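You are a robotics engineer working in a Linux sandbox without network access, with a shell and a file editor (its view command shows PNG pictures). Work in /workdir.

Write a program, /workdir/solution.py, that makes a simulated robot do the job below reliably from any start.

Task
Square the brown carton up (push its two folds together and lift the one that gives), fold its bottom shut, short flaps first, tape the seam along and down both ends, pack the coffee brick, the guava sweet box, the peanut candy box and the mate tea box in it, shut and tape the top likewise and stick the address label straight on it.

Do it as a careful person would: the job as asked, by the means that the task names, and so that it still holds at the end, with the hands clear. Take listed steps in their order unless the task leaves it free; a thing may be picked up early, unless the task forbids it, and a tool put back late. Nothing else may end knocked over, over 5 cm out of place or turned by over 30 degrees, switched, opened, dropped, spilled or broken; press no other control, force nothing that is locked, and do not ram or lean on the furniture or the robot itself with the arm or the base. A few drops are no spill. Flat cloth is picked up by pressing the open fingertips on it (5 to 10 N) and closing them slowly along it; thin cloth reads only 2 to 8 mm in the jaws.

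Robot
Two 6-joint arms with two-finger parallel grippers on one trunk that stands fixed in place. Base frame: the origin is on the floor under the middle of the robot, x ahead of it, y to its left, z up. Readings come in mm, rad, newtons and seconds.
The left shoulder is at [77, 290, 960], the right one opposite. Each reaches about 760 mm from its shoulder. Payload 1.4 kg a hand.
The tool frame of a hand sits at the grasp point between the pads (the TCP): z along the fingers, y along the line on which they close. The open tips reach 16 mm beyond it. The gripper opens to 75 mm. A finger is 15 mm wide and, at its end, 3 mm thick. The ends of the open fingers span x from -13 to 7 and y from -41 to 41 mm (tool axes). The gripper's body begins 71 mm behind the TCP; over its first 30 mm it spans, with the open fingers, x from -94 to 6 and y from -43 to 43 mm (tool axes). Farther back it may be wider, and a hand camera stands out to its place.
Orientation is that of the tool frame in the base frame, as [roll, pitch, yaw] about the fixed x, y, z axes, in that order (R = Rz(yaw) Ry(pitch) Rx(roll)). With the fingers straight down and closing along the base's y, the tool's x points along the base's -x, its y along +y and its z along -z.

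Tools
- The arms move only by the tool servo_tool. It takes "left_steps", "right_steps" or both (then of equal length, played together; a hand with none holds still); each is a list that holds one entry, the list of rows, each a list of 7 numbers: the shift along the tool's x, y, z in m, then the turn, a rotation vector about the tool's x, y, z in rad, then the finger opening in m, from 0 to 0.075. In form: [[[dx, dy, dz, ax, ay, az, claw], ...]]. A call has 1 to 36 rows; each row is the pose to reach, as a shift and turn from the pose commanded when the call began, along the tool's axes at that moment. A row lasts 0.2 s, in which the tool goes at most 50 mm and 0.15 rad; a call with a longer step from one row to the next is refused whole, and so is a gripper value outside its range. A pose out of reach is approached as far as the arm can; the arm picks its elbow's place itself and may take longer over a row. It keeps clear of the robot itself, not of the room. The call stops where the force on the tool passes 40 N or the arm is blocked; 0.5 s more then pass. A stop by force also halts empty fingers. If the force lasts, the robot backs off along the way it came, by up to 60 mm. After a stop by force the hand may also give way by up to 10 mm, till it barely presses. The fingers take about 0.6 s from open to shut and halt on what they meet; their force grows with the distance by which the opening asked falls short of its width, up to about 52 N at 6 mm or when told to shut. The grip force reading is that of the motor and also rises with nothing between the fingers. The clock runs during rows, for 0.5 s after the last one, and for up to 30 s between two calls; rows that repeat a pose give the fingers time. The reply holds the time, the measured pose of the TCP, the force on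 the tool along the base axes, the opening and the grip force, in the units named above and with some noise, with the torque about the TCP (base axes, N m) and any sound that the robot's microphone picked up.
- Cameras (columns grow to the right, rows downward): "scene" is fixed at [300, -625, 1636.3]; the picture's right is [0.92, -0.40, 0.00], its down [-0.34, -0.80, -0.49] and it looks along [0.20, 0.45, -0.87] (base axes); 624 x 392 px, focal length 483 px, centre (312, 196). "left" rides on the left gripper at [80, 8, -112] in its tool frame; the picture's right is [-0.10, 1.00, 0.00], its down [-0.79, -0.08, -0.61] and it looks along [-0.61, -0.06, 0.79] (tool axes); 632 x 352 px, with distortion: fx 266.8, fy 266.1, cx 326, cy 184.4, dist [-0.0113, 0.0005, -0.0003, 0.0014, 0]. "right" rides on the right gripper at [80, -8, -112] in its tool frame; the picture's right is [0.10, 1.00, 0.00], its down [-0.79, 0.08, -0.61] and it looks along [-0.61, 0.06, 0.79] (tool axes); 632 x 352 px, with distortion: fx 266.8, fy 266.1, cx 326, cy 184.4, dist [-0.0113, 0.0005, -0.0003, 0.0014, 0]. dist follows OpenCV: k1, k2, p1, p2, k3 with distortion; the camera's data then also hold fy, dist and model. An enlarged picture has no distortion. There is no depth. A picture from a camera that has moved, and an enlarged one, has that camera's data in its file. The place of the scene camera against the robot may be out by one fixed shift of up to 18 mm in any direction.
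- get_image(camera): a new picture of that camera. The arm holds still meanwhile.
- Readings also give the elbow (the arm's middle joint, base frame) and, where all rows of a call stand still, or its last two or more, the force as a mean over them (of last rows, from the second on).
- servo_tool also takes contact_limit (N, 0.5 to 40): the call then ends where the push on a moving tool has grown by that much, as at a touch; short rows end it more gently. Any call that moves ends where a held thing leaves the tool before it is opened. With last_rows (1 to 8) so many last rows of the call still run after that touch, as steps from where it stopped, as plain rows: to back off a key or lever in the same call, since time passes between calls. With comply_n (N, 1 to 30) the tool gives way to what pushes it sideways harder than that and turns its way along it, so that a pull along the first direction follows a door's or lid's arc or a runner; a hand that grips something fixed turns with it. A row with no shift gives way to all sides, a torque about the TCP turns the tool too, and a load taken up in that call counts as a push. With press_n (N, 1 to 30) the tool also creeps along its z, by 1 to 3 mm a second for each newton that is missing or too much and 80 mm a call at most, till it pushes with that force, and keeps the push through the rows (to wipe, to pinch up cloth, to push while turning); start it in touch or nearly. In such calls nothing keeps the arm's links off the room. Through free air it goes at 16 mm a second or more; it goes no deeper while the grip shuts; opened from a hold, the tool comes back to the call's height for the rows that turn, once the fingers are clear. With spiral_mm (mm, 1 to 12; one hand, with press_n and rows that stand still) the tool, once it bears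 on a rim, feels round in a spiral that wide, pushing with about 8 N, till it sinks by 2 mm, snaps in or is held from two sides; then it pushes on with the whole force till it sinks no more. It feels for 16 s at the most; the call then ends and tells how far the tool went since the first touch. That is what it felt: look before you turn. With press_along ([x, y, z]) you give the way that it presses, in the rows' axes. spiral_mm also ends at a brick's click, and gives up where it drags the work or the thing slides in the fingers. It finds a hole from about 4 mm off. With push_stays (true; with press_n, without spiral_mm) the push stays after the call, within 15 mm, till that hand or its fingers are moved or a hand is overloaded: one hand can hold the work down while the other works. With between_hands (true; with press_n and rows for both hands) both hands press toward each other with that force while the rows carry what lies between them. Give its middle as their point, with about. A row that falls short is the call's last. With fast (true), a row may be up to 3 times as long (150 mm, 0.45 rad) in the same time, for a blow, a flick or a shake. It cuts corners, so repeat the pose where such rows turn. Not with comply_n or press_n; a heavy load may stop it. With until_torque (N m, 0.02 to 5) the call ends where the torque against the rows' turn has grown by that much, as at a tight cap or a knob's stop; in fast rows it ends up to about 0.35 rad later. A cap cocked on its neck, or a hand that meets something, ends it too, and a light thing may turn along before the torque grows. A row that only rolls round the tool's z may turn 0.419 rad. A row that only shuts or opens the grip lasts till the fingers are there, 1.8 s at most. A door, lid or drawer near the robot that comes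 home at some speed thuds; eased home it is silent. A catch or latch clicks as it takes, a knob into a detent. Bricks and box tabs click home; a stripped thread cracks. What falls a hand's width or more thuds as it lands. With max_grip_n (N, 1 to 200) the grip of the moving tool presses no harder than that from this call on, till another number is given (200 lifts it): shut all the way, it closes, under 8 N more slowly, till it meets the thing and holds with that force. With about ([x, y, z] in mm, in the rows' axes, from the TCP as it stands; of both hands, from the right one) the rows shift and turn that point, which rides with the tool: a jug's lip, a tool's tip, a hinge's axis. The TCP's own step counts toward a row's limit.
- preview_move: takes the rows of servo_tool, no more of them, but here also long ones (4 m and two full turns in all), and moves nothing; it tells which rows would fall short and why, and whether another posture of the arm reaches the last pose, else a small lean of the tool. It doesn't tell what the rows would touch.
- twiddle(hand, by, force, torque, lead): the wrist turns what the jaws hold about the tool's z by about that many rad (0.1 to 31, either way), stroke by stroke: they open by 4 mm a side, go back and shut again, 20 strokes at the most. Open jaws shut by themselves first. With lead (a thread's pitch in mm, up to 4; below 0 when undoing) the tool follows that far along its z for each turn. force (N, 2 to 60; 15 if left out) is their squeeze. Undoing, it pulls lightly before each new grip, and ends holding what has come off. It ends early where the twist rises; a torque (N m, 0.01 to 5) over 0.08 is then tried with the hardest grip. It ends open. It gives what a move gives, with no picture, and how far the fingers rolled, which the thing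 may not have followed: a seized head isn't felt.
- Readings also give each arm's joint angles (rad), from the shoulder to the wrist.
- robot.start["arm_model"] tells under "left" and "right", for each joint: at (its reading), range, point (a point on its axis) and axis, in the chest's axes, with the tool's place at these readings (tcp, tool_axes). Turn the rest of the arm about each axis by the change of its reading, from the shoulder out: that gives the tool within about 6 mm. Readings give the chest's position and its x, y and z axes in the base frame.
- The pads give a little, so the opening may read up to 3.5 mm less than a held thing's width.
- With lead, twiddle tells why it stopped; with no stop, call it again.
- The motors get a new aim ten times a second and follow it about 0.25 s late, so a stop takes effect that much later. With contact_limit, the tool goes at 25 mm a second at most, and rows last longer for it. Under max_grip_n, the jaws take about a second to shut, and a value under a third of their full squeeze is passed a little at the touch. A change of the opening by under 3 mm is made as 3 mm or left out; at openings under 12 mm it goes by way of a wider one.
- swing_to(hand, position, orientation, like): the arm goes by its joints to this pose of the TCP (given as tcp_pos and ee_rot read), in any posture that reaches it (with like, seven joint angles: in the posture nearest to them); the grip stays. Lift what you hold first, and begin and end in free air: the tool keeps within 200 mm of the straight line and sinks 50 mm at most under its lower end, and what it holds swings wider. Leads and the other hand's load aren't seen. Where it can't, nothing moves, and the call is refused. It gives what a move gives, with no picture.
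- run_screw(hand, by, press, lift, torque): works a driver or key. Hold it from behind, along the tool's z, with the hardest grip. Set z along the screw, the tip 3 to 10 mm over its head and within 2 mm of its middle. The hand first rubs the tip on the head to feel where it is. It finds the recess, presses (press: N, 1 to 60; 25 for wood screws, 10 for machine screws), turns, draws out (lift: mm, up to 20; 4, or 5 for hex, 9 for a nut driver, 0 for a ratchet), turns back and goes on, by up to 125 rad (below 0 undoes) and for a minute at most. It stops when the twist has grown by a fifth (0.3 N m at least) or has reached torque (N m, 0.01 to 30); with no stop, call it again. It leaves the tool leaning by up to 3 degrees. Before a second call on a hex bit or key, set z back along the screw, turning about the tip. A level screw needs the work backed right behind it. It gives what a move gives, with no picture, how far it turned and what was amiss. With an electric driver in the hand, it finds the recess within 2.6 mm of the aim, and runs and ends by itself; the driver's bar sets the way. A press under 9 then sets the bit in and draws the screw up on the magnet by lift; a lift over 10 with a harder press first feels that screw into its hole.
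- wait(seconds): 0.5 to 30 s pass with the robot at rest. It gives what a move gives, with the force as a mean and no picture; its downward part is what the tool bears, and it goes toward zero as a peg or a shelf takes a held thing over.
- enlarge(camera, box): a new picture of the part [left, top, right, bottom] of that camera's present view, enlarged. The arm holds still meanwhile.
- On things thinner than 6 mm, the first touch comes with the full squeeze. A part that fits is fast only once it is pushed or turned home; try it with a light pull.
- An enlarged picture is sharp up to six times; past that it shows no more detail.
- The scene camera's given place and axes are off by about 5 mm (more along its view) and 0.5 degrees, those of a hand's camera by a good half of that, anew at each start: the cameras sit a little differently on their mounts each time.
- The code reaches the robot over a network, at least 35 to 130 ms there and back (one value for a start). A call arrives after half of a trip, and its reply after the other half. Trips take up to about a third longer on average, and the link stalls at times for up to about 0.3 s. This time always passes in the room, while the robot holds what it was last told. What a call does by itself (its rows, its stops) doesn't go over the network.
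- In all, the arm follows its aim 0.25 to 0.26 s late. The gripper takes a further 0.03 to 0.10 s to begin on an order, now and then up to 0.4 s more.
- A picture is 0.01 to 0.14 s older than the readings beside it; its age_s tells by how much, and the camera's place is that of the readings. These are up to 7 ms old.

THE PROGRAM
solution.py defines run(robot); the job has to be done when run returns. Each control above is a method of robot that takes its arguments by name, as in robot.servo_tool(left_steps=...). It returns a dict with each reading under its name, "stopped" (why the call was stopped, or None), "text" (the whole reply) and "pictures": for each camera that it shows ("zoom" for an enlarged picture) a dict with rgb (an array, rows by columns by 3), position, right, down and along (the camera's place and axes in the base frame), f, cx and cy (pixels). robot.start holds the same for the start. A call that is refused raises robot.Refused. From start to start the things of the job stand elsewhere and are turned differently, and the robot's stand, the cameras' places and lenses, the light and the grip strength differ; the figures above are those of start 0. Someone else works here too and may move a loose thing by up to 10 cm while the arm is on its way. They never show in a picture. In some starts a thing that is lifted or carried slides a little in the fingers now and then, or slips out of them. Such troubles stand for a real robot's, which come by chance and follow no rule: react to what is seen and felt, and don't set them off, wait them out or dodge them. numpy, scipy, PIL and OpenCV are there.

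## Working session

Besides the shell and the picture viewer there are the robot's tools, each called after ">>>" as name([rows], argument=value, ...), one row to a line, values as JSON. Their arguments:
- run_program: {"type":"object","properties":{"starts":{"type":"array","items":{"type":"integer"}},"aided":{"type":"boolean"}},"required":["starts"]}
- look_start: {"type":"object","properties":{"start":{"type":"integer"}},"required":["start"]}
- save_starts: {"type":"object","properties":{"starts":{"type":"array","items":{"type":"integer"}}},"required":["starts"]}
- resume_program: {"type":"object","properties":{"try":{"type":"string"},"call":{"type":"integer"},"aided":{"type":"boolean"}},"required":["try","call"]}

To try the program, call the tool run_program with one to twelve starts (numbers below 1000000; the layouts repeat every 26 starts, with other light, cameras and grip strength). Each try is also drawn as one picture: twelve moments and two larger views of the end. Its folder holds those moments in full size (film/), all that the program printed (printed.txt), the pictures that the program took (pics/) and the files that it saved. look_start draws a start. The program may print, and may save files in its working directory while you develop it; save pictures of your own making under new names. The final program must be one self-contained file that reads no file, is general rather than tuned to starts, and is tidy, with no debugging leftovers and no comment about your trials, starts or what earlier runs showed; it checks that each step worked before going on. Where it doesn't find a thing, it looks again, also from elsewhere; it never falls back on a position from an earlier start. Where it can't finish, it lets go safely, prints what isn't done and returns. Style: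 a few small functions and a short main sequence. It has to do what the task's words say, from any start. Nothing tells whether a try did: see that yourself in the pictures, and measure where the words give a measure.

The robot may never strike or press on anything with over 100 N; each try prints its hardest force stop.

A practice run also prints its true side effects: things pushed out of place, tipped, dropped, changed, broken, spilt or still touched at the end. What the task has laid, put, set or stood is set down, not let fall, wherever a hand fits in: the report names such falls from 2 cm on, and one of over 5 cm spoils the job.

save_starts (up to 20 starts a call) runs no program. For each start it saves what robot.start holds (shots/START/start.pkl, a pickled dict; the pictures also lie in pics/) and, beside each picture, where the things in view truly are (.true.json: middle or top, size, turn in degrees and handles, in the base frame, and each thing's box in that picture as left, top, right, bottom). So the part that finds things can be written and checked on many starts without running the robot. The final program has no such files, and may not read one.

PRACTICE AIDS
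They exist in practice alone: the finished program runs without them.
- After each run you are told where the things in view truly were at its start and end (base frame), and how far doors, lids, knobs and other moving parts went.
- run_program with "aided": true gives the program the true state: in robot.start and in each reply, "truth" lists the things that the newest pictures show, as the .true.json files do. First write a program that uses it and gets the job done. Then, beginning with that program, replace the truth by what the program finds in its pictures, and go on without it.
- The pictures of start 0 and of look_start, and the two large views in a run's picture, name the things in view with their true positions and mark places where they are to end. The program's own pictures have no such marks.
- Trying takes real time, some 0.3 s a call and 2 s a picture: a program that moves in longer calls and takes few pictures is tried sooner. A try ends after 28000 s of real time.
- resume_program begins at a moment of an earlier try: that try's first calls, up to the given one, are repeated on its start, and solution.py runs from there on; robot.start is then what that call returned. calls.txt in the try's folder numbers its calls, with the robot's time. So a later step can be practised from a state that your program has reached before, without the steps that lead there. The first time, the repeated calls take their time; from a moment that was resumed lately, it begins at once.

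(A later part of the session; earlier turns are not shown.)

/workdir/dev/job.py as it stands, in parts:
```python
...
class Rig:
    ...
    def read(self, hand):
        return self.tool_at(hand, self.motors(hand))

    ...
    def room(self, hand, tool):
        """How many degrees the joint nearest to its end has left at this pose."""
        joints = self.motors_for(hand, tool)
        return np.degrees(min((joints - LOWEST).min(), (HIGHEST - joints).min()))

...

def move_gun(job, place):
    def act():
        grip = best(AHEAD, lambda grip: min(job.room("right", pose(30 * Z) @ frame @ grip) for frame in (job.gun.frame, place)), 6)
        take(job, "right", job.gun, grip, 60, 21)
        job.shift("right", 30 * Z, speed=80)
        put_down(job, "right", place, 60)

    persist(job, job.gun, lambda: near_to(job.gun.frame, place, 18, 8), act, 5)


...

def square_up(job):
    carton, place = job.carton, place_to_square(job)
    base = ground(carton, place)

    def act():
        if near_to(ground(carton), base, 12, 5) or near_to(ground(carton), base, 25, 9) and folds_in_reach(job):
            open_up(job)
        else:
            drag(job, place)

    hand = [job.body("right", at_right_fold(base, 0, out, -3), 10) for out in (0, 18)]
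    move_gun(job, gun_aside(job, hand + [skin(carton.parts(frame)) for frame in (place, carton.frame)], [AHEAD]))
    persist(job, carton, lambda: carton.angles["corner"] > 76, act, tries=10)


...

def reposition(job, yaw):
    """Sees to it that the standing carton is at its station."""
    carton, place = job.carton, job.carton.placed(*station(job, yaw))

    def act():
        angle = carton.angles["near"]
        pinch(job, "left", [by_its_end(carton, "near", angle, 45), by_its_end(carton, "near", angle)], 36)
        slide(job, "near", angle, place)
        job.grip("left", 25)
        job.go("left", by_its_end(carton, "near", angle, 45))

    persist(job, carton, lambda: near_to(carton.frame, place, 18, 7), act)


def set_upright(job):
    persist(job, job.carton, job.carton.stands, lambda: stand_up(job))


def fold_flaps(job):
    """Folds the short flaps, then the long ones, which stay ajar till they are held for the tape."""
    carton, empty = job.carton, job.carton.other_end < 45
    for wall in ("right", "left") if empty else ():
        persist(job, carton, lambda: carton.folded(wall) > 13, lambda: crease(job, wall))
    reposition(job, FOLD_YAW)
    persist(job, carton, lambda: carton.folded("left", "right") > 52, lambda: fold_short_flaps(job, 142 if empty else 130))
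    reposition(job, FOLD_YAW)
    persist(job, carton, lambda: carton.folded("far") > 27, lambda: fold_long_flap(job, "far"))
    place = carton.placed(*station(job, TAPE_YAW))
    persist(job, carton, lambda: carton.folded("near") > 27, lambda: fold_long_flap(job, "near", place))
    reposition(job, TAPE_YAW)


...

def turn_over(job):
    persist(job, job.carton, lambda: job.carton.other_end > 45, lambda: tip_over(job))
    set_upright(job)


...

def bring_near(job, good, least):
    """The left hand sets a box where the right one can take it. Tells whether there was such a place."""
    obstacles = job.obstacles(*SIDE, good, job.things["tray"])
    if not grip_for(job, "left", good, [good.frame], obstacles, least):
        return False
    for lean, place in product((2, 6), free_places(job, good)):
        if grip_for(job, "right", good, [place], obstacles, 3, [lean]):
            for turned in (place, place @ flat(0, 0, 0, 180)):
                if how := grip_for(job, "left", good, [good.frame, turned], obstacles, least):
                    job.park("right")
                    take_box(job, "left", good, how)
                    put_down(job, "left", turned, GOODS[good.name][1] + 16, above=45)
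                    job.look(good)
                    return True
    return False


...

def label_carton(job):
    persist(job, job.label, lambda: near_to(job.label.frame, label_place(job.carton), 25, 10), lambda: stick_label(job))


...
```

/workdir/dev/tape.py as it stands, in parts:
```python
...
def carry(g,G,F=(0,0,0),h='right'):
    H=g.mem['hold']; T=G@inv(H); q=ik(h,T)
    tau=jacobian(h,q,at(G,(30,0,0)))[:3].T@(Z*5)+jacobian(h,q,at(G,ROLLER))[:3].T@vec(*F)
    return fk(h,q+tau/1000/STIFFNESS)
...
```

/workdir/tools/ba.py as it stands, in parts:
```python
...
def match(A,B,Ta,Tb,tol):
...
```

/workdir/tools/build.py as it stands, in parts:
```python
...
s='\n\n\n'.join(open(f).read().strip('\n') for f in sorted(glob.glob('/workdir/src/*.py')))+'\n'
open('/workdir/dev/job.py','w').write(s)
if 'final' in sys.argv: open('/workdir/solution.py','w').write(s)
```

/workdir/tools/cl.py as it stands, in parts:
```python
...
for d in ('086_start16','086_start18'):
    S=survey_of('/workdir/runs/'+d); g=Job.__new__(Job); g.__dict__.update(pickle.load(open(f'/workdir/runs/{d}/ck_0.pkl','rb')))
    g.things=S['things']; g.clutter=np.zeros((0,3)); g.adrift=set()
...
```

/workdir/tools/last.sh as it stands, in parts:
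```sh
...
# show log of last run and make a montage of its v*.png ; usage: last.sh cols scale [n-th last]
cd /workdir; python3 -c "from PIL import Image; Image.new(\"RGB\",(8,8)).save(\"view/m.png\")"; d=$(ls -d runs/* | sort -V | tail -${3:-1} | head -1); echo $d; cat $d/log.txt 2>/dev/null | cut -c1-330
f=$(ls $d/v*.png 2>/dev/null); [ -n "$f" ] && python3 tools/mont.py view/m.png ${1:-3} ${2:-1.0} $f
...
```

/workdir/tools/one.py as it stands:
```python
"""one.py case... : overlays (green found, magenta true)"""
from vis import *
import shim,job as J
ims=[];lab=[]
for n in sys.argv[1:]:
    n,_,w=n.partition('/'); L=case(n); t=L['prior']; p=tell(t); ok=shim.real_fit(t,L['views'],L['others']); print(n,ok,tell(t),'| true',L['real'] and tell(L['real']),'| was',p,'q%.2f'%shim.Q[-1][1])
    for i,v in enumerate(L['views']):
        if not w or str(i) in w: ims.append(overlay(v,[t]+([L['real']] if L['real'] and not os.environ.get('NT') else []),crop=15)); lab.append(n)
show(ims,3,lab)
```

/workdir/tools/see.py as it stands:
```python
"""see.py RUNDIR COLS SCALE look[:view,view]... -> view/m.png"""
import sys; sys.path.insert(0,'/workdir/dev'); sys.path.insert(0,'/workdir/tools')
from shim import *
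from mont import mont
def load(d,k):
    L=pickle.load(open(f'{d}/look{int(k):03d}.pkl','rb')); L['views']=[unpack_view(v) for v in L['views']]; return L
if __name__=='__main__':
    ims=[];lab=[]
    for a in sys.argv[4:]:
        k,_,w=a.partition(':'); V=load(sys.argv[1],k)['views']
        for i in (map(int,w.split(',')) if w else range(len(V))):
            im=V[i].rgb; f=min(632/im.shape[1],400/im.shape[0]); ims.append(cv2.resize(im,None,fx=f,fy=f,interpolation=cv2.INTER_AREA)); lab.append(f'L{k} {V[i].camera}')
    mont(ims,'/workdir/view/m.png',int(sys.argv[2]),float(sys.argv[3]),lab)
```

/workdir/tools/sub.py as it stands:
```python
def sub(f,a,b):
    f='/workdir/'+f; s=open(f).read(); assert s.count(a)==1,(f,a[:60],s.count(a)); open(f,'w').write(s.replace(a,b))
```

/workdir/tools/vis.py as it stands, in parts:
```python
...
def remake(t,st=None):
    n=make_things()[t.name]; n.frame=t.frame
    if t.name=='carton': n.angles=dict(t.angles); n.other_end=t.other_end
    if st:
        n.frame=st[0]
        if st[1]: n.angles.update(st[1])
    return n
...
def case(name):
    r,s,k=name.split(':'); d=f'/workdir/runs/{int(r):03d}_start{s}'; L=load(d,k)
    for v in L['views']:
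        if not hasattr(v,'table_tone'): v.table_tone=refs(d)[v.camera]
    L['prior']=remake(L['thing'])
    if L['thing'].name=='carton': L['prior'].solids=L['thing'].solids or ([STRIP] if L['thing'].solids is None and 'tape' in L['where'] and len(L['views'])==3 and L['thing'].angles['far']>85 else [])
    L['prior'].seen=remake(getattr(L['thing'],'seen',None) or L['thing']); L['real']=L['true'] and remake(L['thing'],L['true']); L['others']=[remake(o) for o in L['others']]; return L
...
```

```bash
cd /workdir && cat > tools/s.py <<'E'
"""s.py [RUN[:START]] : short logs: the sequence of looks, and only the odd lines in full"""
import sys,glob,re,os
a=(sys.argv+[sorted(os.listdir('/workdir/runs'))[-1][:3]])[1]; r,_,s=a.partition(':')
for d in sorted(glob.glob(f'/workdir/runs/{int(r):03d}_start{s or "*"}')):
    out=[]; last=None
    for l in open(d+'/log.txt'):
        l=l.rstrip(); m=re.match(r'\[(\d+) t=\d+\] L(\d+) (\S+) (.*)',l)
        if m:
            w=re.sub(r':\d+','',m[3]).split('>')[-1]; w={'fold_flaps':'ff','square_up':'sq','move_gun':'mg','set_upright':'up','reposition':'re','turn_over':'to','label_carton':'lb','bring_near':'bn','recover':'REC'}.get(w,w)
            if w in('take','pack','REC'): w=w[0]+'.'+m[4][:3]
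            e=re.search(r' e\((.*?)\)(.*) q(\d+)',m[4]); q=re.search(r'q(-?\d+)$',m[4])
            odd='NOT' in l or q and int(q[1])<24 or e and (max(abs(int(x)) for x in e[1].split(','))>(9 if 'tape' in m[4] else 6) or e[2].strip())
            out.append(f'\n  L{m[2]}@{m[1]} {w} {m[4]} ' if odd else w)
        elif l.startswith('CK'): out.append('|%s@%s'%(l.split()[1],l.split()[3]))
        elif l.startswith('PRINT'): out.append('<'+l[6:].replace('Once more, as the ','')[:60]+'>')
        elif not re.match(r' *(File|~|\^|return|raise|\(aided|Trace)',l) and not l.startswith('    '): out.append('\n '+l.strip()[:150]+' ;')
    print('==',d.split('/')[-1],' '.join(out))
E
python3 tools/s.py
```

```text
== 087_start27 
 found car44 e(-6,2,0) tap33 e(-3,4,0) lab51 e(-3,1,0) fee41 e(-4,0,0) mat43 e(-2,2,0) pea36 e(-2,2,0) gua36 e(-1,2,0) cof30 e(-1,2,0) tra38 e(-3,-1,0) ; |0@67 t.tap mg drag sq sq |1@123 up ff ff ff ff ff |2@204 t.tap mg tape t.tap 
 # 278 tape>put_down:1175 right hand out of reach, approached as far as the arm can: row 1 (row 1: the arm can't take that pose from this posture; shor ; tape |3@285 to up |4@315 t.cof 
  L20@332 bn NOT SEEN coffee (342,-42,740) y-45 t0 q17  bn 
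  L22@340 t.NOT NOT SEEN coffee (441,-54,740) y-44 t0 q13  <coffee brick is no longer where it was.> R.cof R.cof t.cof p.cof p.car t.gua p.gua p.car t.pea bn t.pea p.pea p.car t.mat bn t.mat 
  L39@465 p.mat mate (398,-175,744) y-88 t0 e(-7,1,-4) q40  
  L40@468 p.car carton (421,-215,794) y-87 t0 n2 r0 f2 l2 c90 e(-3,1,2) q22  |5@468 ff ff ff |6@507 
  L44@515 tape carton (407,-223,794) y-51 t0 n90 r87 f90 l89 c90 e(-7,-1,2) q36  t.tap t.tap tape tape t.tap t.tap tape tape t.tap t.tap 
  L55@699 tape carton (410,-208,794) y-51 t0 n90 r87 f90 l87 c90 e(-6,0,2) y-3 q33  |7@699 
  L56@703 t.lab label (563,161,815) y10 t0 e(-7,5,0) q41  lb |8@728 t.tap <tape gun is no longer where it was.> mg t.tap mg |9@755 
 real 2532 s, sim 1611 s, 755 calls ;
== 087_start28 
 found car44 e(-2,-2,0) tap27/-4/32 e(0,-1,0) lab54 e(-4,-1,0) fee45 e(-5,-1,0) mat39 e(-2,-1,0) pea29/31 e(-3,-2,0) gua34 e(-1,-2,0) cof29/30 e(-1,-1, ; |0@67 t.tap mg sq |1@112 up ff ff re re ff ff ff |2@217 tape t.tap tape |3@278 to up |4@308 t.cof bn t.cof p.cof p.car t.gua p.gua p.car t.pea bn t.pea p.pea p.car t.mat 
 # 420 pack>put_in:1728 the right forearm leant on something, up to 5 N ; 
 # 421 pack>put_in:1729 the right forearm leant on something, up to 5 N ; p.mat p.car |5@426 ff ff ff |6@465 tape t.tap tape tape t.tap tape tape t.tap t.tap tape tape t.tap t.tap tape tape t.tap <tape gun is no longer where it was.> R.tap tape tape t.tap tape tape t.tap tape |7@855 t.lab lb |8@885 t.tap mg |9@900 
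 real 3379 s, sim 1976 s, 900 calls ;
== 087_start30 
 found car45 e(-4,-2,0) tap30 e(-2,0,0) lab55 e(-4,-1,0) fee42 e(-4,-2,0) mat42 e(-2,-1,0) pea32 e(-2,-1,0) gua37 e(-1,-1,0) cof26/26/23 e(-1,-1,0) tra ; |0@67 t.tap mg drag sq sq |1@124 up ff ff ff re 
 # 192 fold_flaps>fold_long_flap:1453 the right forearm leant on something, up to 11 N ; ff ff |2@215 t.tap mg tape t.tap tape tape t.tap tape tape t.tap t.tap tape |3@422 to up |4@452 t.cof bn 
  L29@475 t.cof coffee (359,-41,744) y-43 t0 e(0,-2,4) q22  
  L30@487 p.cof coffee (460,-255,744) y-88 t0 e(-1,-1,-4) q23  p.car t.gua p.gua p.car t.pea bn t.pea p.pea p.car t.mat bn t.mat p.mat p.car |5@590 ff ff ff |6@629 tape t.tap t.tap tape |7@692 t.lab lb |8@722 t.tap t.tap mg |9@743 
 real 2489 s, sim 1584 s, 743 calls ;
== 087_start34 
 found car44 e(-6,-1,0) tap33 e(-3,-1,0) lab44 e(-2,-2,0) fee41 e(-4,-3,0) mat37 e(-1,-1,0) pea41 e(-2,-2,0) gua35 e(-1,-1,0) cof36 e(-1,-1,0) tra45 e( ; |0@67 t.tap mg drag sq drag sq drag sq sq |1@146 up ff ff re 
 !! reach fold_flaps>fold_short_flaps:1430 right -3 joint 4 row 7 / 8 ; 
 !! reach fold_flaps>fold_short_flaps:1431 left -7 joint 3 row 10 / 13 ; 
 !! reach fold_flaps>fold_short_flaps:1431 right -1 joint 4 row 0 / 13 ; 
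 !! reach fold_flaps>fold_short_flaps:1432 left -7 joint 3 row 1 / 13 ; ff re ff ff |2@253 tape t.tap tape tape t.tap tape tape t.tap tape tape t.tap t.tap 
 !! reach tape>draw_tape:1612 right -1 joint 3 row 1 / 2 ; tape tape t.tap t.tap tape |3@565 
 !! reach turn_over>tip_over:1531 right -6 joint 4 row 11 / 12 ; to up |4@594 t.cof 
 # 603 put_down><genexpr>:1053 stopped in row 1 (left hand): the held thing left the tool; the commanded pose is now the measured one ; <coffee brick slipped out of the fingers.> R.cof t.cof bn t.cof p.cof p.car t.gua p.gua p.car t.pea bn t.pea p.pea p.car t.mat p.mat p.car |5@739 ff ff ff |6@781 t.tap t.tap mg tape t.tap tape tape t.tap tape tape t.tap tape tape t.tap tape tape t.tap 
 # 1075 tape stopped in row 3 (right hand): the held thing left the tool; the commanded pose is now the measured one ; <tape gun slipped out of the fingers.> R.tap R.tap tape t.tap mg tape t.tap tape tape t.tap 
 # 1188 tape stopped in row 3 (right hand): the held thing left the tool; the commanded pose is now the measured one ; <tape gun slipped out of the fingers.> R.tap R.tap 
 # 1201 tape stopped in row 10 (left hand): the force on the tool passed its limit at 55 N (the readings are from after the stop); the commanded pose i ; tape 
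 job.Trouble: the carton didn't come right in 7 tries ; 
  ; 
 real 4372 s, sim 2605 s, 1208 calls ;
== 087_start40 
 found car44 e(-5,-5,0) tap31 e(1,1,0) lab53 e(-6,-1,0) fee31 e(-7,-1,0) mat40 e(-3,-2,0) pea36 e(-4,-2,0) gua40 e(-2,-3,0) cof29/28/29 e(-2,-2,0) tra4 ; |0@67 t.tap mg drag sq drag sq sq |1@134 up ff ff ff re ff ff |2@228 t.tap mg tape t.tap tape t.tap 
 !! reach tape>move_gun:1190 right -2 joint 3 row 1 / 2 ; mg tape t.tap 
 !! reach tape right -7 joint 3 row 2 / 3 ; 
 !! reach draw_tape><genexpr>:1053 right -6 joint 3 row 0 / 25 ; tape tape t.tap 
 !! reach tape right -7 joint 3 row 2 / 3 ; 
 !! reach draw_tape><genexpr>:1053 right -6 joint 3 row 0 / 25 ; tape tape t.tap 
 !! reach tape>put_down:1170 right -1 joint 3 row 1 / 2 ; 
 !! reach tape>put_down:1171 right -1 joint 3 row 0 / 1 ; 
 !! reach tape>put_down:1171 right -1 joint 3 row 0 / 1 ; tape tape t.tap 
 !! reach tape>put_down:1170 right -7 joint 3 row 4 / 5 ; 
 !! reach tape>put_down:1171 right -7 joint 3 row 0 / 1 ; 
 !! reach tape>put_down:1171 right -7 joint 3 row 0 / 1 ; 
 !! reach tape>put_down:1172 right -3 joint 3 row 0 / 3 ; tape |3@584 
 # 587 turn_over>tip_over:1531 left hand out of reach, approached as far as the arm can: row 3 (row 3: the arm would meet the robot's body; short by 8. ; 
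 # 590 turn_over>tip_over:1531 left hand out of reach, approached as far as the arm can: row 2 (row 2: the arm would meet the robot's body; short by 43 ; 
 # 593 turn_over>tip_over:1531 left hand out of reach, approached as far as the arm can: row 2 (row 2: the arm would meet the robot's body; short by 42 ; 
 job.Trouble: the left arm is stopped on its way ; 
  ; 
 real 2124 s, sim 1316 s, 594 calls ;
== 087_start48 
 found car44 e(-2,0,0) tap30 e(-1,6,0) lab56 e(-4,0,0) fee42 e(-5,2,0) mat44 e(-2,0,0) pea31 e(-2,0,0) gua43 e(-3,0,0) cof29/29/33 e(-2,0,0) tra48 e(-3 ; |0@67 t.tap mg drag sq sq |1@123 up ff ff ff ff ff |2@202 t.tap mg tape t.tap tape re tape t.tap t.tap 
 !! reach tape>put_down:1170 right -8 joint 3 row 2 / 3 ; 
 !! reach tape>put_down:1171 right -8 joint 3 row 0 / 1 ; 
 !! reach tape>put_down:1171 right -8 joint 3 row 0 / 1 ; 
 !! reach tape>put_down:1172 right -1 joint 3 row 0 / 3 ; 
 # 393 tape>put_down:1175 stopped in row 1 (right hand): the force on the tool passed its limit at 57 N (the readings are from after the stop); the com ; tape t.tap <tape gun is no longer where it was.> mg t.tap mg tape t.tap tape |3@490 
 # 491 tip_over><genexpr>:1053 left hand out of reach, approached as far as the arm can: row 22 (row 22: the arm would meet the robot's body; short by  ; to up |4@521 
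  L31@526 t.cof coffee (423,-50,744) y11 t0 e(11,1,0) q20  
  L32@529 t.cof coffee (427,-50,744) y11 t0 e(15,1,0) q18  
  L33@543 p.cof coffee (462,-257,744) y-87 t0 e(-2,0,-4) q20  p.car 
  L35@551 t.gua guava (525,-34,744) y7 t0 e(14,0,0) q36  
  L36@554 t.gua guava (525,-34,744) y6 t0 e(14,0,0) q34  p.gua p.car 
  L39@574 t.pea peanut (408,35,744) y10 t0 e(11,1,0) q33  
  L40@577 t.pea peanut (412,35,744) y8 t0 e(15,1,0) q31  p.pea p.car 
  L43@599 t.mat mate (509,52,744) y14 t0 e(13,1,0) q41  
  L44@602 t.mat mate (509,50,744) y13 t0 e(13,-1,0) q39  
 !! reach take_box>take:1161 right -8 joint 3 row 0 / 2 ; 
 # 605 take_box>take:1161 stopped in row 2 (right hand): the force on the tool changed by as much as was asked; the commanded pose now lies on the row' ; <fingers didn't get hold of the mate tea box.> R.mat 
  L46@618 t.mat mate (511,40,744) y16 t0 e(15,1,0) q41  
  L47@621 t.mat mate (510,39,744) y16 t0 e(14,0,0) q40  
 !! reach take_box>take:1161 right -8 joint 3 row 0 / 2 ; 
 !! reach take_box>take:1161 right -8 joint 3 row 0 / 1 ; 
 !! reach put_in>take_box:1678 right -8 joint 3 row 1 / 3 ; 
  L48@634 p.mat mate (406,-266,744) y-81 t0 e(-3,-15,-42) q38  
  L49@637 p.car carton (425,-224,794) y-88 t0 n2 r0 f-2 l4 c90 e(-2,-1,2) q23  |5@637 ff ff ff |6@678 t.tap mg tape t.tap 
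 !! reach tape right -8 joint 3 row 2 / 3 ; 
 !! reach tape>draw_tape:1612 right -5 joint 3 row 0 / 24 ; 
 # 715 tape>draw_tape:1612 stopped in row 8 (right hand): the held thing left the tool; the commanded pose is now the measured one ; <tape gun slipped out of the fingers.> R.tap R.tap 
  L59@732 tape carton (416,-257,794) y-53 t0 n58 r87 f44 l90 c90 e(-5,1,2) f-8 q29  
 !! reach move_gun>take:1153 right -9 joint 6 row 39 / 40 ; t.tap 
 !! reach move_gun>take:1153 right -7 joint 6 row 0 / 1 ; t.tap <tape gun is no longer where it was.> mg 
 !! reach move_gun>take:1153 right -7 joint 6 row 38 / 39 ; t.tap 
 !! reach move_gun>take:1153 right -6 joint 6 row 0 / 1 ; t.tap 
 !! reach move_gun>take:1159 right -4 joint 6 row 0 / 2 ; 
 !! reach move_gun>take:1161 right -8 joint 3 row 5 / 9 ; 
 # 759 move_gun>take:1161 stopped in row 9 (right hand): the force on the tool changed by as much as was asked; the commanded pose now lies on the row' ; <fingers didn't get hold of the tape gun.> 
 !! reach recover>withdraw:1144 right -1 joint 6 row 0 / 1 ; 
 !! reach recover>withdraw:1145 right -2 joint 6 row 2 / 9 ; mg t.tap 
 !! reach move_gun>take:1161 right -8 joint 3 row 4 / 8 ; 
 # 773 move_gun>take:1161 stopped in row 7 (right hand): the force on the tool changed by as much as was asked; the commanded pose now lies on the row' ; <fingers didn't get hold of the tape gun.> 
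 !! reach recover>withdraw:1144 right -1 joint 6 row 0 / 1 ; 
 !! reach recover>withdraw:1145 right -1 joint 6 row 2 / 9 ; mg t.tap 
 !! reach move_gun>take:1161 right -8 joint 3 row 5 / 8 ; 
 !! reach move_gun>take:1161 right -8 joint 3 row 0 / 1 ; 
 !! reach tape>move_gun:1190 right -8 joint 3 row 0 / 2 ; 
 !! reach move_gun>put_down:1170 right -3 joint 3 row 0 / 5 ; mg t.tap mg 
  L72@820 tape carton (415,-259,794) y-53 t0 n90 r87 f90 l90 c90 e(-7,-1,2) q34  t.tap 
 !! reach tape right -8 joint 3 row 2 / 3 ; 
 !! reach tape>draw_tape:1612 right -5 joint 3 row 0 / 24 ; 
 # 845 draw_tape>hold_aside:1578 left hand out of reach, approached as far as the arm can: row 14 (row 14: the arm is stretched; short by 7.0 mm and 0. ; tape t.tap mg tape t.tap 
 # 914 draw_tape><genexpr>:1053 stopped in row 7 (right hand): the held thing left the tool; the commanded pose is now the measured one ; <tape gun slipped out of the fingers.> R.tap R.tap tape t.tap 
 !! reach move_gun>take:1161 right -8 joint 3 row 1 / 5 ; 
 # 939 move_gun>take:1161 stopped in row 6 (right hand): the force on the tool changed by as much as was asked; the commanded pose now lies on the row' ; <fingers didn't get hold of the tape gun.> mg t.tap 
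 !! reach move_gun>take:1161 right -8 joint 3 row 0 / 4 ; 
 # 954 move_gun>take:1161 stopped in row 3 (right hand): the force on the tool changed by as much as was asked; the commanded pose now lies on the row' ; <fingers didn't get hold of the tape gun.> mg t.tap 
 !! reach move_gun>take:1161 right -8 joint 3 row 5 / 9 ; 
 !! reach move_gun>take:1161 right -8 joint 3 row 0 / 1 ; 
 !! reach tape>move_gun:1190 right -8 joint 3 row 0 / 2 ; 
 !! reach move_gun>put_down:1170 right -3 joint 3 row 0 / 5 ; mg t.tap mg tape t.tap 
 !! reach tape right -2 joint 3 row 2 / 3 ; 
 # 1010 tape stopped in row 3 (right hand): the held thing left the tool; the commanded pose is now the measured one ; <tape gun slipped out of the fingers.> R.tap R.tap 
 # 1023 tape stopped in row 11 (left hand): the force on the tool passed its limit at 48 N (the readings are from after the stop); the commanded pose i ; tape tape t.tap 
 !! reach tape right -8 joint 3 row 2 / 3 ; 
 !! reach tape>draw_tape:1612 right -5 joint 3 row 0 / 24 ; 
 # 1046 tape>draw_tape:1612 stopped in row 6 (right hand): the held thing left the tool; the commanded pose is now the measured one ; <tape gun slipped out of the fingers.> R.tap R.tap tape tape t.tap 
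 !! reach tape right -8 joint 3 row 1 / 3 ; 
 !! reach tape>draw_tape:1612 right -5 joint 3 row 0 / 24 ; tape t.tap t.tap mg tape t.tap tape |7@1214 t.lab lb |8@1248 t.tap mg |9@1267 
 real 4037 s, sim 2658 s, 1267 calls ;
```

```bash
cd /workdir; grep -m 40 "draw_tape" runs/087_start30/trace.txt | cut -c1-150
```

```text
66:Run 081: hold 24 N ok (resists ~11 N). Left end still jams at z=-10 (force along roller->grip line). Tape is free-form; no rips over existing tape; gun must leave >72 mm to snap.
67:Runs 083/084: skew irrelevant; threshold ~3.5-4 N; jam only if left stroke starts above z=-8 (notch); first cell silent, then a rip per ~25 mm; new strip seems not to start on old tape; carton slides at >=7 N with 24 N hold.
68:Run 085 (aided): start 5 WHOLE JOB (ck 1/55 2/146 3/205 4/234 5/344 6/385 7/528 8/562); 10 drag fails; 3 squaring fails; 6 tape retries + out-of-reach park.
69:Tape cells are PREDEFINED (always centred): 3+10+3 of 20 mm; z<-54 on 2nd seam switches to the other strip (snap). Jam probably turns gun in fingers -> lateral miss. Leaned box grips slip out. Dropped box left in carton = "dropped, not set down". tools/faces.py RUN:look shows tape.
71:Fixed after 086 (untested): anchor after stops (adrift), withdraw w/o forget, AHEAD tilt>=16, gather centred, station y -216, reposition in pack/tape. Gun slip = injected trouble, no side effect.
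248 t530 draw_tape:1612 |r (589,-392,1108) e(0,1,-1) F(3,-3,-3) w22 roller (-162,-1,10) 
249 t532 draw_tape:1613 |r (569,-371,1052) e(-1,1,0) F(3,-3,-4) w22 roller (-130,0,-45) 
250 t534 draw_tape:1613 |r (571,-372,1054) e(1,-1,2) F(2,-1,-5) w22 roller (-137,-1,-45) 
251 t536 draw_tape:1614 |r (552,-352,1054) e(15,-16,6) F(2,-5,-6) w22 roller (-108,0,-44) r
252 t538 draw_tape:1614 |r (552,-350,1070) e(18,-17,6) F(4,-5,-6) w22 roller (-108,-1,-29) 
253 t539 draw_tape:1614 |r (551,-350,1070) e(22,-20,6) F(6,-6,-3) w22 roller (-107,-1,-29) 
254 t540 draw_tape:1614 |r (551,-349,1068) e(28,-26,5) F(7,-5,-3) w22 roller (-104,-1,-30) 
255 t542 draw_tape:1614 |r (549,-351,1085) e(18,-20,4) F(6,-5,-3) w22 roller (-108,3,-14) r
256 t545 draw_tape:1616 |r (510,-304,1136) e(-2,0,1) F(2,-1,-3) w22 roller (-89,2,26) 
257 t547 draw_tape:1617 |r (513,-305,1116) e(3,3,14) F(-2,0,5) w22 roller (-93,1,6) r
258 t549 draw_tape:1617 |r (502,-292,1118) e(7,-1,19) F(2,-2,4) w22 roller (-81,-1,7) r
259 t551 draw_tape:1617 |r (485,-271,1118) e(7,0,18) F(2,-2,3) w22 roller (-53,-1,7) r
260 t553 draw_tape:1617 |r (471,-255,1118) e(9,0,19) F(2,-2,3) w22 roller (-32,-2,7) r
264 t562 draw_tape:1619 |r (452,-235,1119) e(8,0,19) F(1,-1,3) w22 roller (-17,1,7) 
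265 t564 draw_tape:1619 |r (450,-232,1119) e(9,-1,24) F(0,-2,5) w22 roller (-15,1,6) r
266 t566 draw_tape:1619 |r (427,-203,1119) e(11,-1,25) F(2,0,1) w22 roller (11,-1,6) r
267 t568 draw_tape:1619 |r (404,-177,1119) e(12,0,28) F(2,-1,2) w22 roller (30,0,6) r
268 t570 draw_tape:1619 |r (380,-149,1117) e(13,2,31) F(1,1,1) w22 roller (51,-1,6) rr
269 t573 draw_tape:1619 |r (351,-118,1112) e(11,2,32) F(2,0,3) w22 roller (71,2,7) r
270 t576 draw_tape:1619 |r (324,-85,1104) e(8,1,26) F(1,0,2) w22 roller (91,2,7) r
271 t580 draw_tape:1620 |r (255,-7,1045) e(-1,-2,3) F(1,0,-2) w22 roller (131,1,-9) 
272 t582 draw_tape:1622 |r (271,-24,1049) e(-3,11,9) F(-5,6,0) w22 roller (101,3,3) 
273 t584 draw_tape:1622 |r (278,-26,1050) e(-4,19,19) F(-2,4,1) w22 roller (90,-10,8) 
274 t585 draw_tape:1622 |r (283,-56,1026) e(3,-2,7) F(1,0,0) w22 roller (52,33,9) 
275 t588 draw_tape:1623 |r (257,-5,1027) e(-1,2,3) F(0,0,-4) w22 roller (131,-1,-27) 
276 t590 draw_tape:1622 |r (271,-21,1028) e(-3,14,6) F(-5,6,-3) w22 roller (107,0,-22) r
277 t591 draw_tape:1622 |r (273,-21,1007) e(-4,18,8) F(-6,5,0) w22 roller (107,-6,-46) r
278 t593 draw_tape:1623 |r (258,-8,1030) e(1,-1,6) F(0,-1,-5) w22 roller (130,-2,-26) 
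279 t596 draw_tape:1624 |r (272,-22,1144) e(0,1,7) F(0,-1,-5) w22 roller (153,-5,55) s
280 t597 draw_tape:1625 |l (452,-141,958) e(2,-2,4) F(4,-2,0) w0 roller (152,-3,53) 
313 t669 draw_tape:1612 |r (593,-374,1104) e(-2,2,-4) F(2,-1,-5) w22 roller (-159,1,8) 
314 t671 draw_tape:1613 |r (574,-353,1049) e(-1,1,-2) F(3,-3,-3) w22 roller (-130,0,-47) 
315 t672 draw_tape:1613 |r (575,-354,1050) e(0,1,-1) F(-1,1,-6) w22 roller (-134,0,-47) 
316 t674 draw_tape:1614 |r (557,-336,1053) e(16,-17,6) F(6,-6,-3) w22 roller (-109,0,-44) r
317 t676 draw_tape:1614 |r (558,-334,1069) e(18,-17,6) F(4,-4,-6) w22 roller (-110,-1,-29) 
318 t677 draw_tape:1614 |r (557,-334,1069) e(21,-20,7) F(6,-4,-4) w22 roller (-108,0,-28) 
319 t678 draw_tape:1614 |r (556,-332,1067) e(28,-25,7) F(6,-6,-4) w22 roller (-105,-1,-30) 
320 t680 draw_tape:1614 |r (555,-334,1081) e(19,-19,3) F(4,-4,-5) w22 roller (-109,1,-17) r
321 t683 draw_tape:1616 |r (518,-290,1133) e(0,-1,0) F(2,-1,-4) w22 roller (-92,1,25) 
322 t686 draw_tape:1617 |r (518,-292,1113) e(4,1,13) F(1,-1,6) w22 roller (-93,3,5) r
```

```bash
cd /workdir && cat > tools/tp.py <<'E'
"""tp.py RUN[:START] : tape passes in short: z (ends) or x (top) of each press, with the rips; face depth in brackets"""
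import sys,glob,re
r,_,s=sys.argv[1].partition(':'); src=open('/workdir/dev/job.py').read().split('\n') if len(sys.argv)<3 else None
for d in sorted(glob.glob(f'/workdir/runs/{int(r):03d}_start{s or "*"}')):
    P=[]; last=-99
    for l in open(d+'/trace.txt'):
        m=re.match(r'(\d+) t\d+ (\w+):(\d+) \|r .* e\((.*?)\) .*roller \((.*?)\) *(\w*)',l)
        if not m or m[2] not in('draw_tape','press_on','roll'): continue
        n=int(m[1]); x,y,z=map(int,m[5].split(',')); e=list(map(int,m[4].split(',')))
        if n-last>12: P.append([n,[],[],[]])
        last=n
        if -125<x<-97 and z<0: P[-1][1].append(f'{z}/{-x-100}{m[6]}')
        elif abs(x)<=97 and z<14 and not P[-1][3]: P[-1][2].append(m[6] or '.')
        elif x<122 and z<14 and len(P[-1][2])>9: P[-1][3].append(f'{z}/{x-100}{m[6]}')
    for n,a,b,c in P: print(d.split('start')[1],n,'R',*a,'T',' '.join(b).replace('r r','rr').replace('r r','rr') if 0 else ''.join(str(len(k)) if k[0]=='r' else k for k in b),'L',*c)
E
python3 tools/tp.py 87
```

```text
27 240 R -46/9r -30/10r -12/10r T 1111111111 L -10/7r -27/8r -49/8r
27 527 R -46/10r -29/10 -29/8 -29/4 -15/9r T 1111111211 L 2/-1 3/-3 2/-4 -24/7r -48/7r
27 591 R -44/8r -30/8 -30/7 -30/3 -14/7r T 1...11111211 L 3/-2 8/-37 8/-48r -26/6sr -48/7r
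27 657 R -46/11r -29/12r -13/12r T 1111.111121 L -10/9r -28/10r -46/11r
28 234 R -44/10r -28/10r -11/11r T 1111111211 L -9/8r -27/8r -48/9r
28 481 R -44/10r -28/10 -29/8 -30/5 -14/9r T 1111111211 L -7/8r -25/7r -47/8r
28 540 R -44/9r -27/9 -31/8 -31/5 -14/9r T 1111111211 L 3/-1 3/-3 3/-3 -26/8r -46/8r
28 604 R -45/10r -29/10 -29/9 -29/6 -15/10r T 1111111211 L -6/7r -27/8r -47/8r
28 669 R -47/9r -28/9 -29/8 -30/5 -14/9r T 1111111111 L -9/6r -25/7r -49/7r
28 749 R -46/9r -30/9 -29/7 -32/4 -13/9r T 1111111211 L -7/6r -24/6r -51/7r
28 809 R -47/9r -26/9r -11/10 -11/8 -13/4 T 1111111111 L -22/2r -47/1r
30 248 R -44/8r -29/8 -29/7 -30/4 -14/8r T 1111.111211 L 3/1 8/-10 9/-48 -22/7r -46/7r
30 313 R -44/9r -29/10 -28/8 -30/5 -17/9r T 1111111211 L 1/1 5/-7 8/-43 -25/6r -48/7r
30 379 R -45/8rr -32/9 -11/9r T 1111111121 L -8/6r -25/6r -50/6r
30 650 R -44/13r -28/14r -12/14r T 1111111121 L -8/10r -25/10r -46/10r
34 272 R -44/12r -27/11 -32/8 -31/6 -14/9r T 1111111121 L -7/5r -25/6r -48/6r
34 332 R -43/12r -30/11 -31/9 -30/7 -15/10r T 1.111.112111 L -7/7r -28/8r -47/8r
34 392 R -44/11r -30/11 -30/8 -30/6 -14/10r T 1111111211 L -9/7r -27/7r -49/7r
34 455 R -44/10r -27/9 -31/7 -31/4 -17/8r T 1111111121 L -10/7r -28/8r -48/8r
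34 522 R -44/11rr -27/11 -13/12r T 1.111...11111 L -11/13r -29/12r -46/12r
34 821 R -44/11r -28/11 -29/9 -30/6 -14/10r T 1111111121 L 1/19 -8/8r -23/8r -46/8r
34 882 R -43/10r -29/10 -30/7 -27/5 -15/9r T 1111.111...1 L -8/9rr -1/21 -8/6 -10/5 -10/3 -26/6r -44/6r
34 950 R -43/9r -29/10 -29/7 -27/4 -15/8r T 1111111211 L 3/15 4/-1 4/-4 5/-5 -24/7r -47/6r
34 1013 R -44/10r -28/11 -32/8 -30/5 -13/9r T 1111.111...21 L -1/18 -2/5r -26/7r -45/7r
34 1127 R -45/10r -29/10 -31/8 -29/6 -15/10r T 1111111121 L -7/9r -28/10r -45/10r
40 262 R -44/11r -27/11 -30/9 -29/6 -14/10r T 1111.111211 L -8/9r -26/9r -46/9r
40 344 R -46/10r -29/10 -29/8 -31/5 -14/10r T 1111.111211 L -10/8r -29/9r -48/9r
40 407 R -45/9r -30/9 -30/7 -31/4 -11/9r T 1111111211 L 2/2r -24/7r -46/8r
40 470 R -42/11r -29/10 -32/8 -31/6 -12/10r T 1111.111111 L -11/8r -30/9r -47/8r
40 537 R -11/20 -47/11r -27/10r -12/10r T 1.111111211 L -9/8r -26/9r -47/9 -47/8 -47/5
48 239 R -49/9 -50/6 -49/3 -29/8 -29/5 -32/1 -12/7 -11/5 -13/1 T 1............1.......... L -5/3 -11/3 4/-10 8/-29 8/-42 -24/0 -30/-2 -32/-3 -48/-2 -49/-3 -50/-4
48 351 R -47/10r -31/10 -29/8r -13/11 T 1111112111 L -8/2r 2/-8 1/-9 -2/-9 -25/0r -48/-1r
48 443 R -45/5r -30/6 -28/3r -14/6 -11/2r T ...11111211 L -9/5rr 2/-4r -25/4r -49/4r
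48 829 R -46/12r -29/12 -29/10 -31/7 -13/10r T 1111112111 L 2/-2 8/-36 8/-48 -25/6r -51/8r
48 1081 R -47/11r -30/11 -29/9 -29/5 -13/9r T 1111111111... L -27/6r -50/7r
48 1168 R -46/11r -29/11 -30/9r -15/12 -8/6r T 111111211..1 L -22/2sr -51/4r
```

```bash
cd /workdir && cat tools/faces.py; grep -n "tape" runs/087_start28/log.txt | grep -v "gun" | cut -c1-60 | head -5;  grep -n "tape" runs/087_start30/log.txt | grep -v "gun" | cut -c1-60 | tail -2
```

```text
"""faces.py RUNDIR:look ... -> the ends and the top of the carton, rectified"""
import sys; sys.path[:0]=['/workdir/dev','/workdir/tools']
from see import *
rows=[]
for a in sys.argv[1:]:
    d,k=a.split(':'); L=load('runs/'+d,k); c=L['thing'] if L['thing'].name=='carton' else [t for t in L['others'] if t.name=='carton'][0]; F=true_state(c,L['truth']); F=(F[0] if F else c.frame)
    s,y=np.meshgrid(np.arange(-212,212,0.4),np.arange(60,-60,-0.4)); x=np.clip(s,-103.5,103.5); P=np.stack([x,y,54-np.abs(s-x)],-1); N=np.stack([np.sign(s-x),0*s,s==x],-1)
    out=np.zeros((*s.shape,3),np.uint8); bestc=np.full(s.shape,0.1)
    for v in L['views']:
        p=v.pixels(at(F,P)).astype(np.float32); cs=(unit(at(inv(F),v.frame[:3,3])-P)*N).sum(-1)*cv2.remap(v.free,p[...,0],p[...,1],0); m=cs>bestc; bestc[m]=cs[m]
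        out[m]=cv2.remap(v.rgb,p[...,0],p[...,1],cv2.INTER_CUBIC)[m]
    for m in (s<x,s>x,s==x): out[m]=np.clip(out[m]*(170/max(np.percentile(out[m][:,0],70),1)),0,255)
    for t in range(-200,201,25):
        u=int((t+np.sign(t)*3.5*(abs(t)>=100)+212)/.4); cv2.line(out,(u,0),(u,10),(255,255,0))
    cv2.putText(out,a,(440,25),0,0.5,(255,255,255)); rows.append(out)
Image.fromarray(np.vstack(rows)).resize((848,240*len(rows))).save('view/m.png')
16:[226 t=500] L12 tape carton (428,-216,866) y-48 t0 n90 r8
17:[228 t=505] L13 tape>take:1154 tape (513,-599,740) y29 t0
18:[278 t=615] L14 tape carton (426,-201,866) y-47 t0 n90 r9
46:[473 t=1055] L36 tape carton (418,-222,794) y-49 t0 n90 r
47:[475 t=1060] L37 tape>take:1154 tape (510,-600,740) y30 t
59:[643 t=1387] L50 tape>take:1154 tape (486,-570,740) y46 t
60:[692 t=1494] L51 tape carton (412,-217,794) y-49 t0 n90 r
```

```bash
cd /workdir && grep -n "tape carton" runs/087_start30/log.txt | cut -c1-30 | head -2; python3 tools/faces.py 087_start28:14 087_start28:38 087_start30:16 087_start30:51
```

```text
20:[239 t=511] L15 tape carton
22:[294 t=629] L17 tape carton
```

View /workdir/view/m.png

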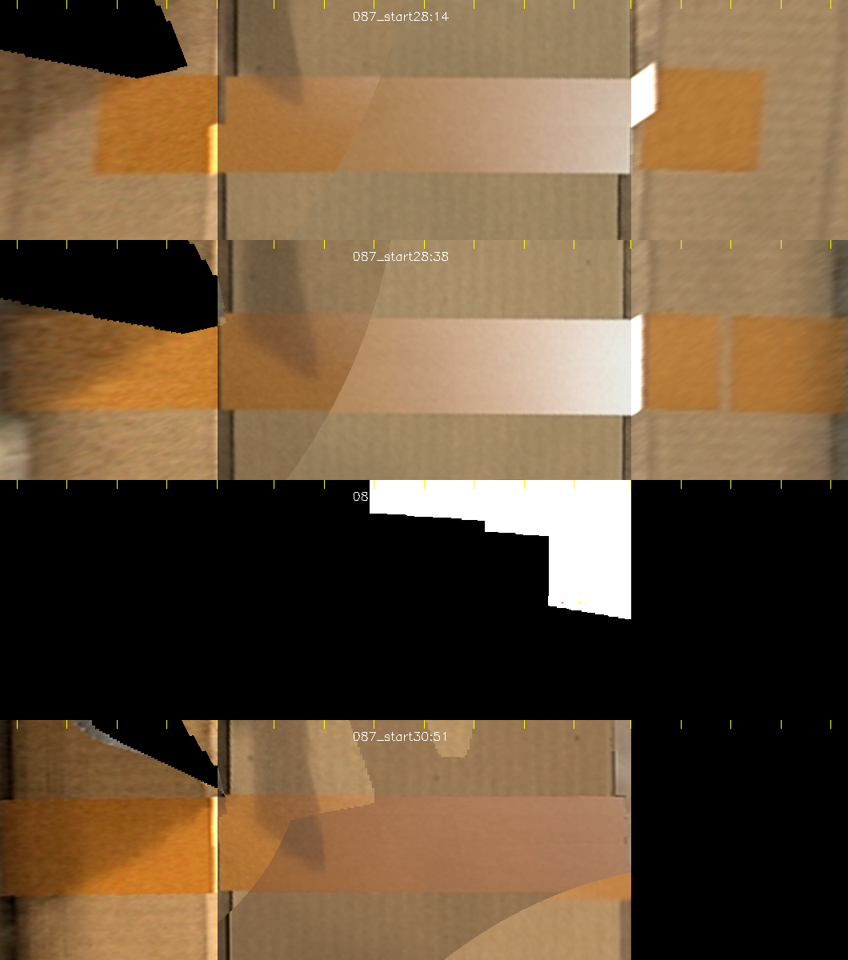

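```bash
cd /workdir
for s in 27 28 34 48; do echo == $s; grep -B2 -A2 "PRINT.*tape gun \(is\|sl\)" runs/087_start$s/log.txt | grep "L[0-9]\|PRINT" | sed -E 's/ t=[0-9]+//; s/ (tape|move_gun|put_gun_back)>[a-z_]+(:[0-9]+)?//; s/PRINT Once more, as the tape gun//; s/ t0//; s/ tape//' | cut -c1-70 | tr '\n' ';'; echo; done; grep "# 278" runs/087_start27/log.txt; grep -A8 "^119[3-9]" runs/087_start34/trace.txt | head -8 | cut -c1-120; grep "^27[4-8]" runs/087_start27/trace.txt | cut -c1-100
```

```text
== 27
[732] L58 (530,-577,740) y41 e(-4,3,0) q39; is no longer where it was.;[737] L59 (531,-577,740) y41 e(-3,3,0) q37;[740] L60 (529,-577,740) y41 e(-5,3,0) q38;
== 28
[720] L50 carton (419,-194,794) y-46 n90 r90 f90 l87 c90 e(-3,-3,2) q3;[723] L51 (508,-614,740) y30 e(2,1,0) q52; is no longer where it was.;[730] L52 (506,-616,740) y30 e(0,-1,0) q41;[735] L53 carton (419,-193,794) y-45 n90 r90 f90 l87 c90 e(-3,-1,2) q3;
== 34
[1070] L74 (441,-618,740) y45 e(-5,0,0) q50; slipped out of the fingers.;[1084] L75 (446,-635,740) y45 e(-4,0,0) q40;[1087] L76 (446,-635,740) y44 e(-4,0,0) q40;[1184] L84 (452,-598,740) y46 e(-5,0,0) q50; slipped out of the fingers.;[1197] L85 (455,-611,740) y47 e(-4,0,0) q40;[1200] L86 (453,-612,740) y47 e(-6,-1,0) q40;
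== 48
[400] L21 carton (433,-244,866) y-47 n90 r87 f90 l87 c91 e(0,-1,0) q36;[403] L22 (471,-567,740) y54 e(5,2,0) q37; is no longer where it was.;[411] L23 (466,-567,740) y53 e(0,2,0) q39;[414] L24 (466,-569,740) y53 e(0,0,0) q37; slipped out of the fingers.;[724] L57 (573,-542,740) y98 e(-5,6,0) q43;[727] L58 (573,-545,740) y97 e(-5,3,0) q39;[740] L61 (604,-535,740) y97 e(-4,7,0) q37; is no longer where it was.;[749] L62 (599,-542,740) y97 e(-9,0,0) q39;[908] L78 (512,-579,740) y46 e(7,3,0) q42; slipped out of the fingers.;[923] L79 (602,-541,740) y80 e(-3,7,0) q41;[926] L80 (602,-544,740) y80 e(-3,4,0) q39; slipped out of the fingers.;[1019] L92 (502,-594,740) y47 e(-1,5,0) q40;[1022] L93 (501,-597,740) y47 e(-2,2,0) q39; slipped out of the fingers.;[1055] L97 (527,-590,740) y40 e(-1,5,0) q40;[1058] L98 (527,-593,740) y40 e(-1,2,0) q39;
  # 278 tape>put_down:1175 right hand out of reach, approached as far as the arm can: row 1 (row 1: the arm can't take that pose from this posture; short by 0.0 mm and 0.07 rad)
1193 t2577 park:1061 |l (270,344,646) e(70,-146,-284) F(0,0,1) w75 
1195 t2584 recover:1137 |r (341,-594,1016) e(0,-2,1) F(1,-1,1) w75 
1198 t2593 recover:1137 |r (330,-682,926) e(-1,-1,1) F(0,3,1) w75 
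1201 t2596 tape:1651 |l (467,263,752) e(91,386,-192) F(1,2,2) w75 
1202 t2598 tape:1651 |l (464,260,791) e(-3,-3,-1) F(1,1,-2) w75 
1204 t2602 tape:1651 |l (376,-125,948) e(0,-2,3) F(0,0,0) w75 
1205 t2605 tape:1651 |r (341,-373,924) e(-8,4,-9) F(0,-1,-1) w75 
274 t607 put_down:1170 |r (502,-605,782) e(2,-4,1) F(-2,2,-4) w22 
275 t608 put_down:1171 |r (498,-602,781) e(-2,-1,0) F(-3,4,-3) w22 
276 t609 put_down:1172 |r (504,-598,761) e(5,3,7) F(0,0,-1) w22 
277 t610 put_down:1174 |r (503,-598,754) e(4,3,3) F(0,-1,2) w22 
278 t612 put_down:1175 |r (504,-597,754) e(5,4,4) F(0,0,0) w60 
```

```bash
cd /workdir && awk '$1>=1179 && $1<=1193' runs/087_start34/trace.txt | cut -c1-100; echo; awk '$1>=1075 && $1<=1081' runs/087_start34/trace.txt | cut -c1-100; echo; awk '$1>=1010 && $1<=1016' runs/087_start48/trace.txt | cut -c1-100; grep -E "^ *(1187|1188|1189|1190)\b" runs/087_start34/calls.txt | cut -c1-250
```

```text
1179 t2550 tape:1651 |r (350,-377,934) e(0,-1,1) F(-1,0,0) w75 
1182 t2555 take:1153 |r (428,-639,818) e(-4,2,1) F(-2,3,0) w60 
1185 t2557 take:1159 |r (431,-643,789) e(-2,-1,-1) F(-1,0,1) w60 
1186 t2559 take:1161 |r (432,-642,750) e(-1,0,-2) F(0,0,1) w60 
1187 t2560 take:1161 |r (433,-642,749) e(0,0,-3) F(1,-3,4) w22 
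1188 t2562 tape:1651 |r (438,-633,820) e(6,9,8) F(0,0,0) w0 
1189 t2565 withdraw:1144 |l (448,-305,960) e(39,-50,112) F(-2,4,0) w71 
1190 t2566 withdraw:1145 |l (403,-251,988) e(13,-17,75) F(1,-3,0) w71 
1191 t2568 withdraw:1144 |r (438,-633,820) e(0,0,0) F(0,0,0) w16 
1192 t2569 withdraw:1145 |r (434,-644,897) e(3,-3,-1) F(2,-4,0) w16 
1193 t2577 park:1061 |l (270,344,646) e(70,-146,-284) F(0,0,1) w75 

1075 t2320 tape:1651 |r (425,-652,816) e(5,10,5) F(1,-1,0) w0 
1076 t2322 withdraw:1144 |l (418,-261,937) e(27,-32,89) F(0,0,-1) w71 
1077 t2323 withdraw:1145 |l (386,-224,991) e(15,-17,79) F(1,-3,0) w71 
1078 t2325 withdraw:1144 |r (425,-652,816) e(0,0,0) F(-1,1,0) w16 
1079 t2326 withdraw:1145 |r (419,-658,893) e(1,2,-1) F(2,-2,0) w16 
1080 t2333 park:1061 |l (217,434,774) e(17,-56,-156) F(0,0,1) w75 

1010 t2127 tape:1651 |r (495,-620,821) e(5,9,10) F(0,-1,0) w0 
1011 t2129 withdraw:1144 |l (458,-304,960) e(38,-46,112) F(-2,3,0) w71 
1012 t2131 withdraw:1145 |l (416,-252,988) e(15,-15,76) F(1,-2,0) w71 
1013 t2132 withdraw:1144 |r (488,-616,818) e(-7,5,-3) F(2,-3,-1) w16 
1014 t2134 withdraw:1145 |r (482,-621,898) e(-5,7,-1) F(2,-3,1) w16 
1015 t2142 park:1061 |l (269,343,636) e(69,-147,-294) F(0,0,1) w75 
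1187 2560.5 s servo_tool
1188 2562.4 s servo_tool
1189 2564.6 s servo_tool
1190 2566.2 s servo_tool
```

```bash
cd /workdir/tools && python3 - <<'E'
from sub import sub
sub('tools/vis.py',"""    L['prior']=remake(L['thing'])
""","""    L['prior']=remake(L['thing'])
""")
E
python3 one.py 87:27:20 87:27:22 87:48:32 86:6:19
```

```text
87:27:20 False coffee (340,-39,744) y-44 t0 | true coffee (342,-42,740) y-45 t0 | was coffee (340,-39,744) y-44 t0 q0.18
87:27:22 False coffee (337,-40,744) y-46 t0 | true coffee (441,-54,740) y-44 t0 | was coffee (337,-40,744) y-46 t0 q0.14
87:48:32 True coffee (427,-50,744) y11 t0 | true coffee (412,-51,744) y12 t0 | was coffee (423,-50,744) y11 t0 q0.18
86:6:19 False coffee (404,14,744) y99 t0 | true coffee (404,14,744) y99 t0 | was coffee (404,14,744) y99 t0 q0.14
```

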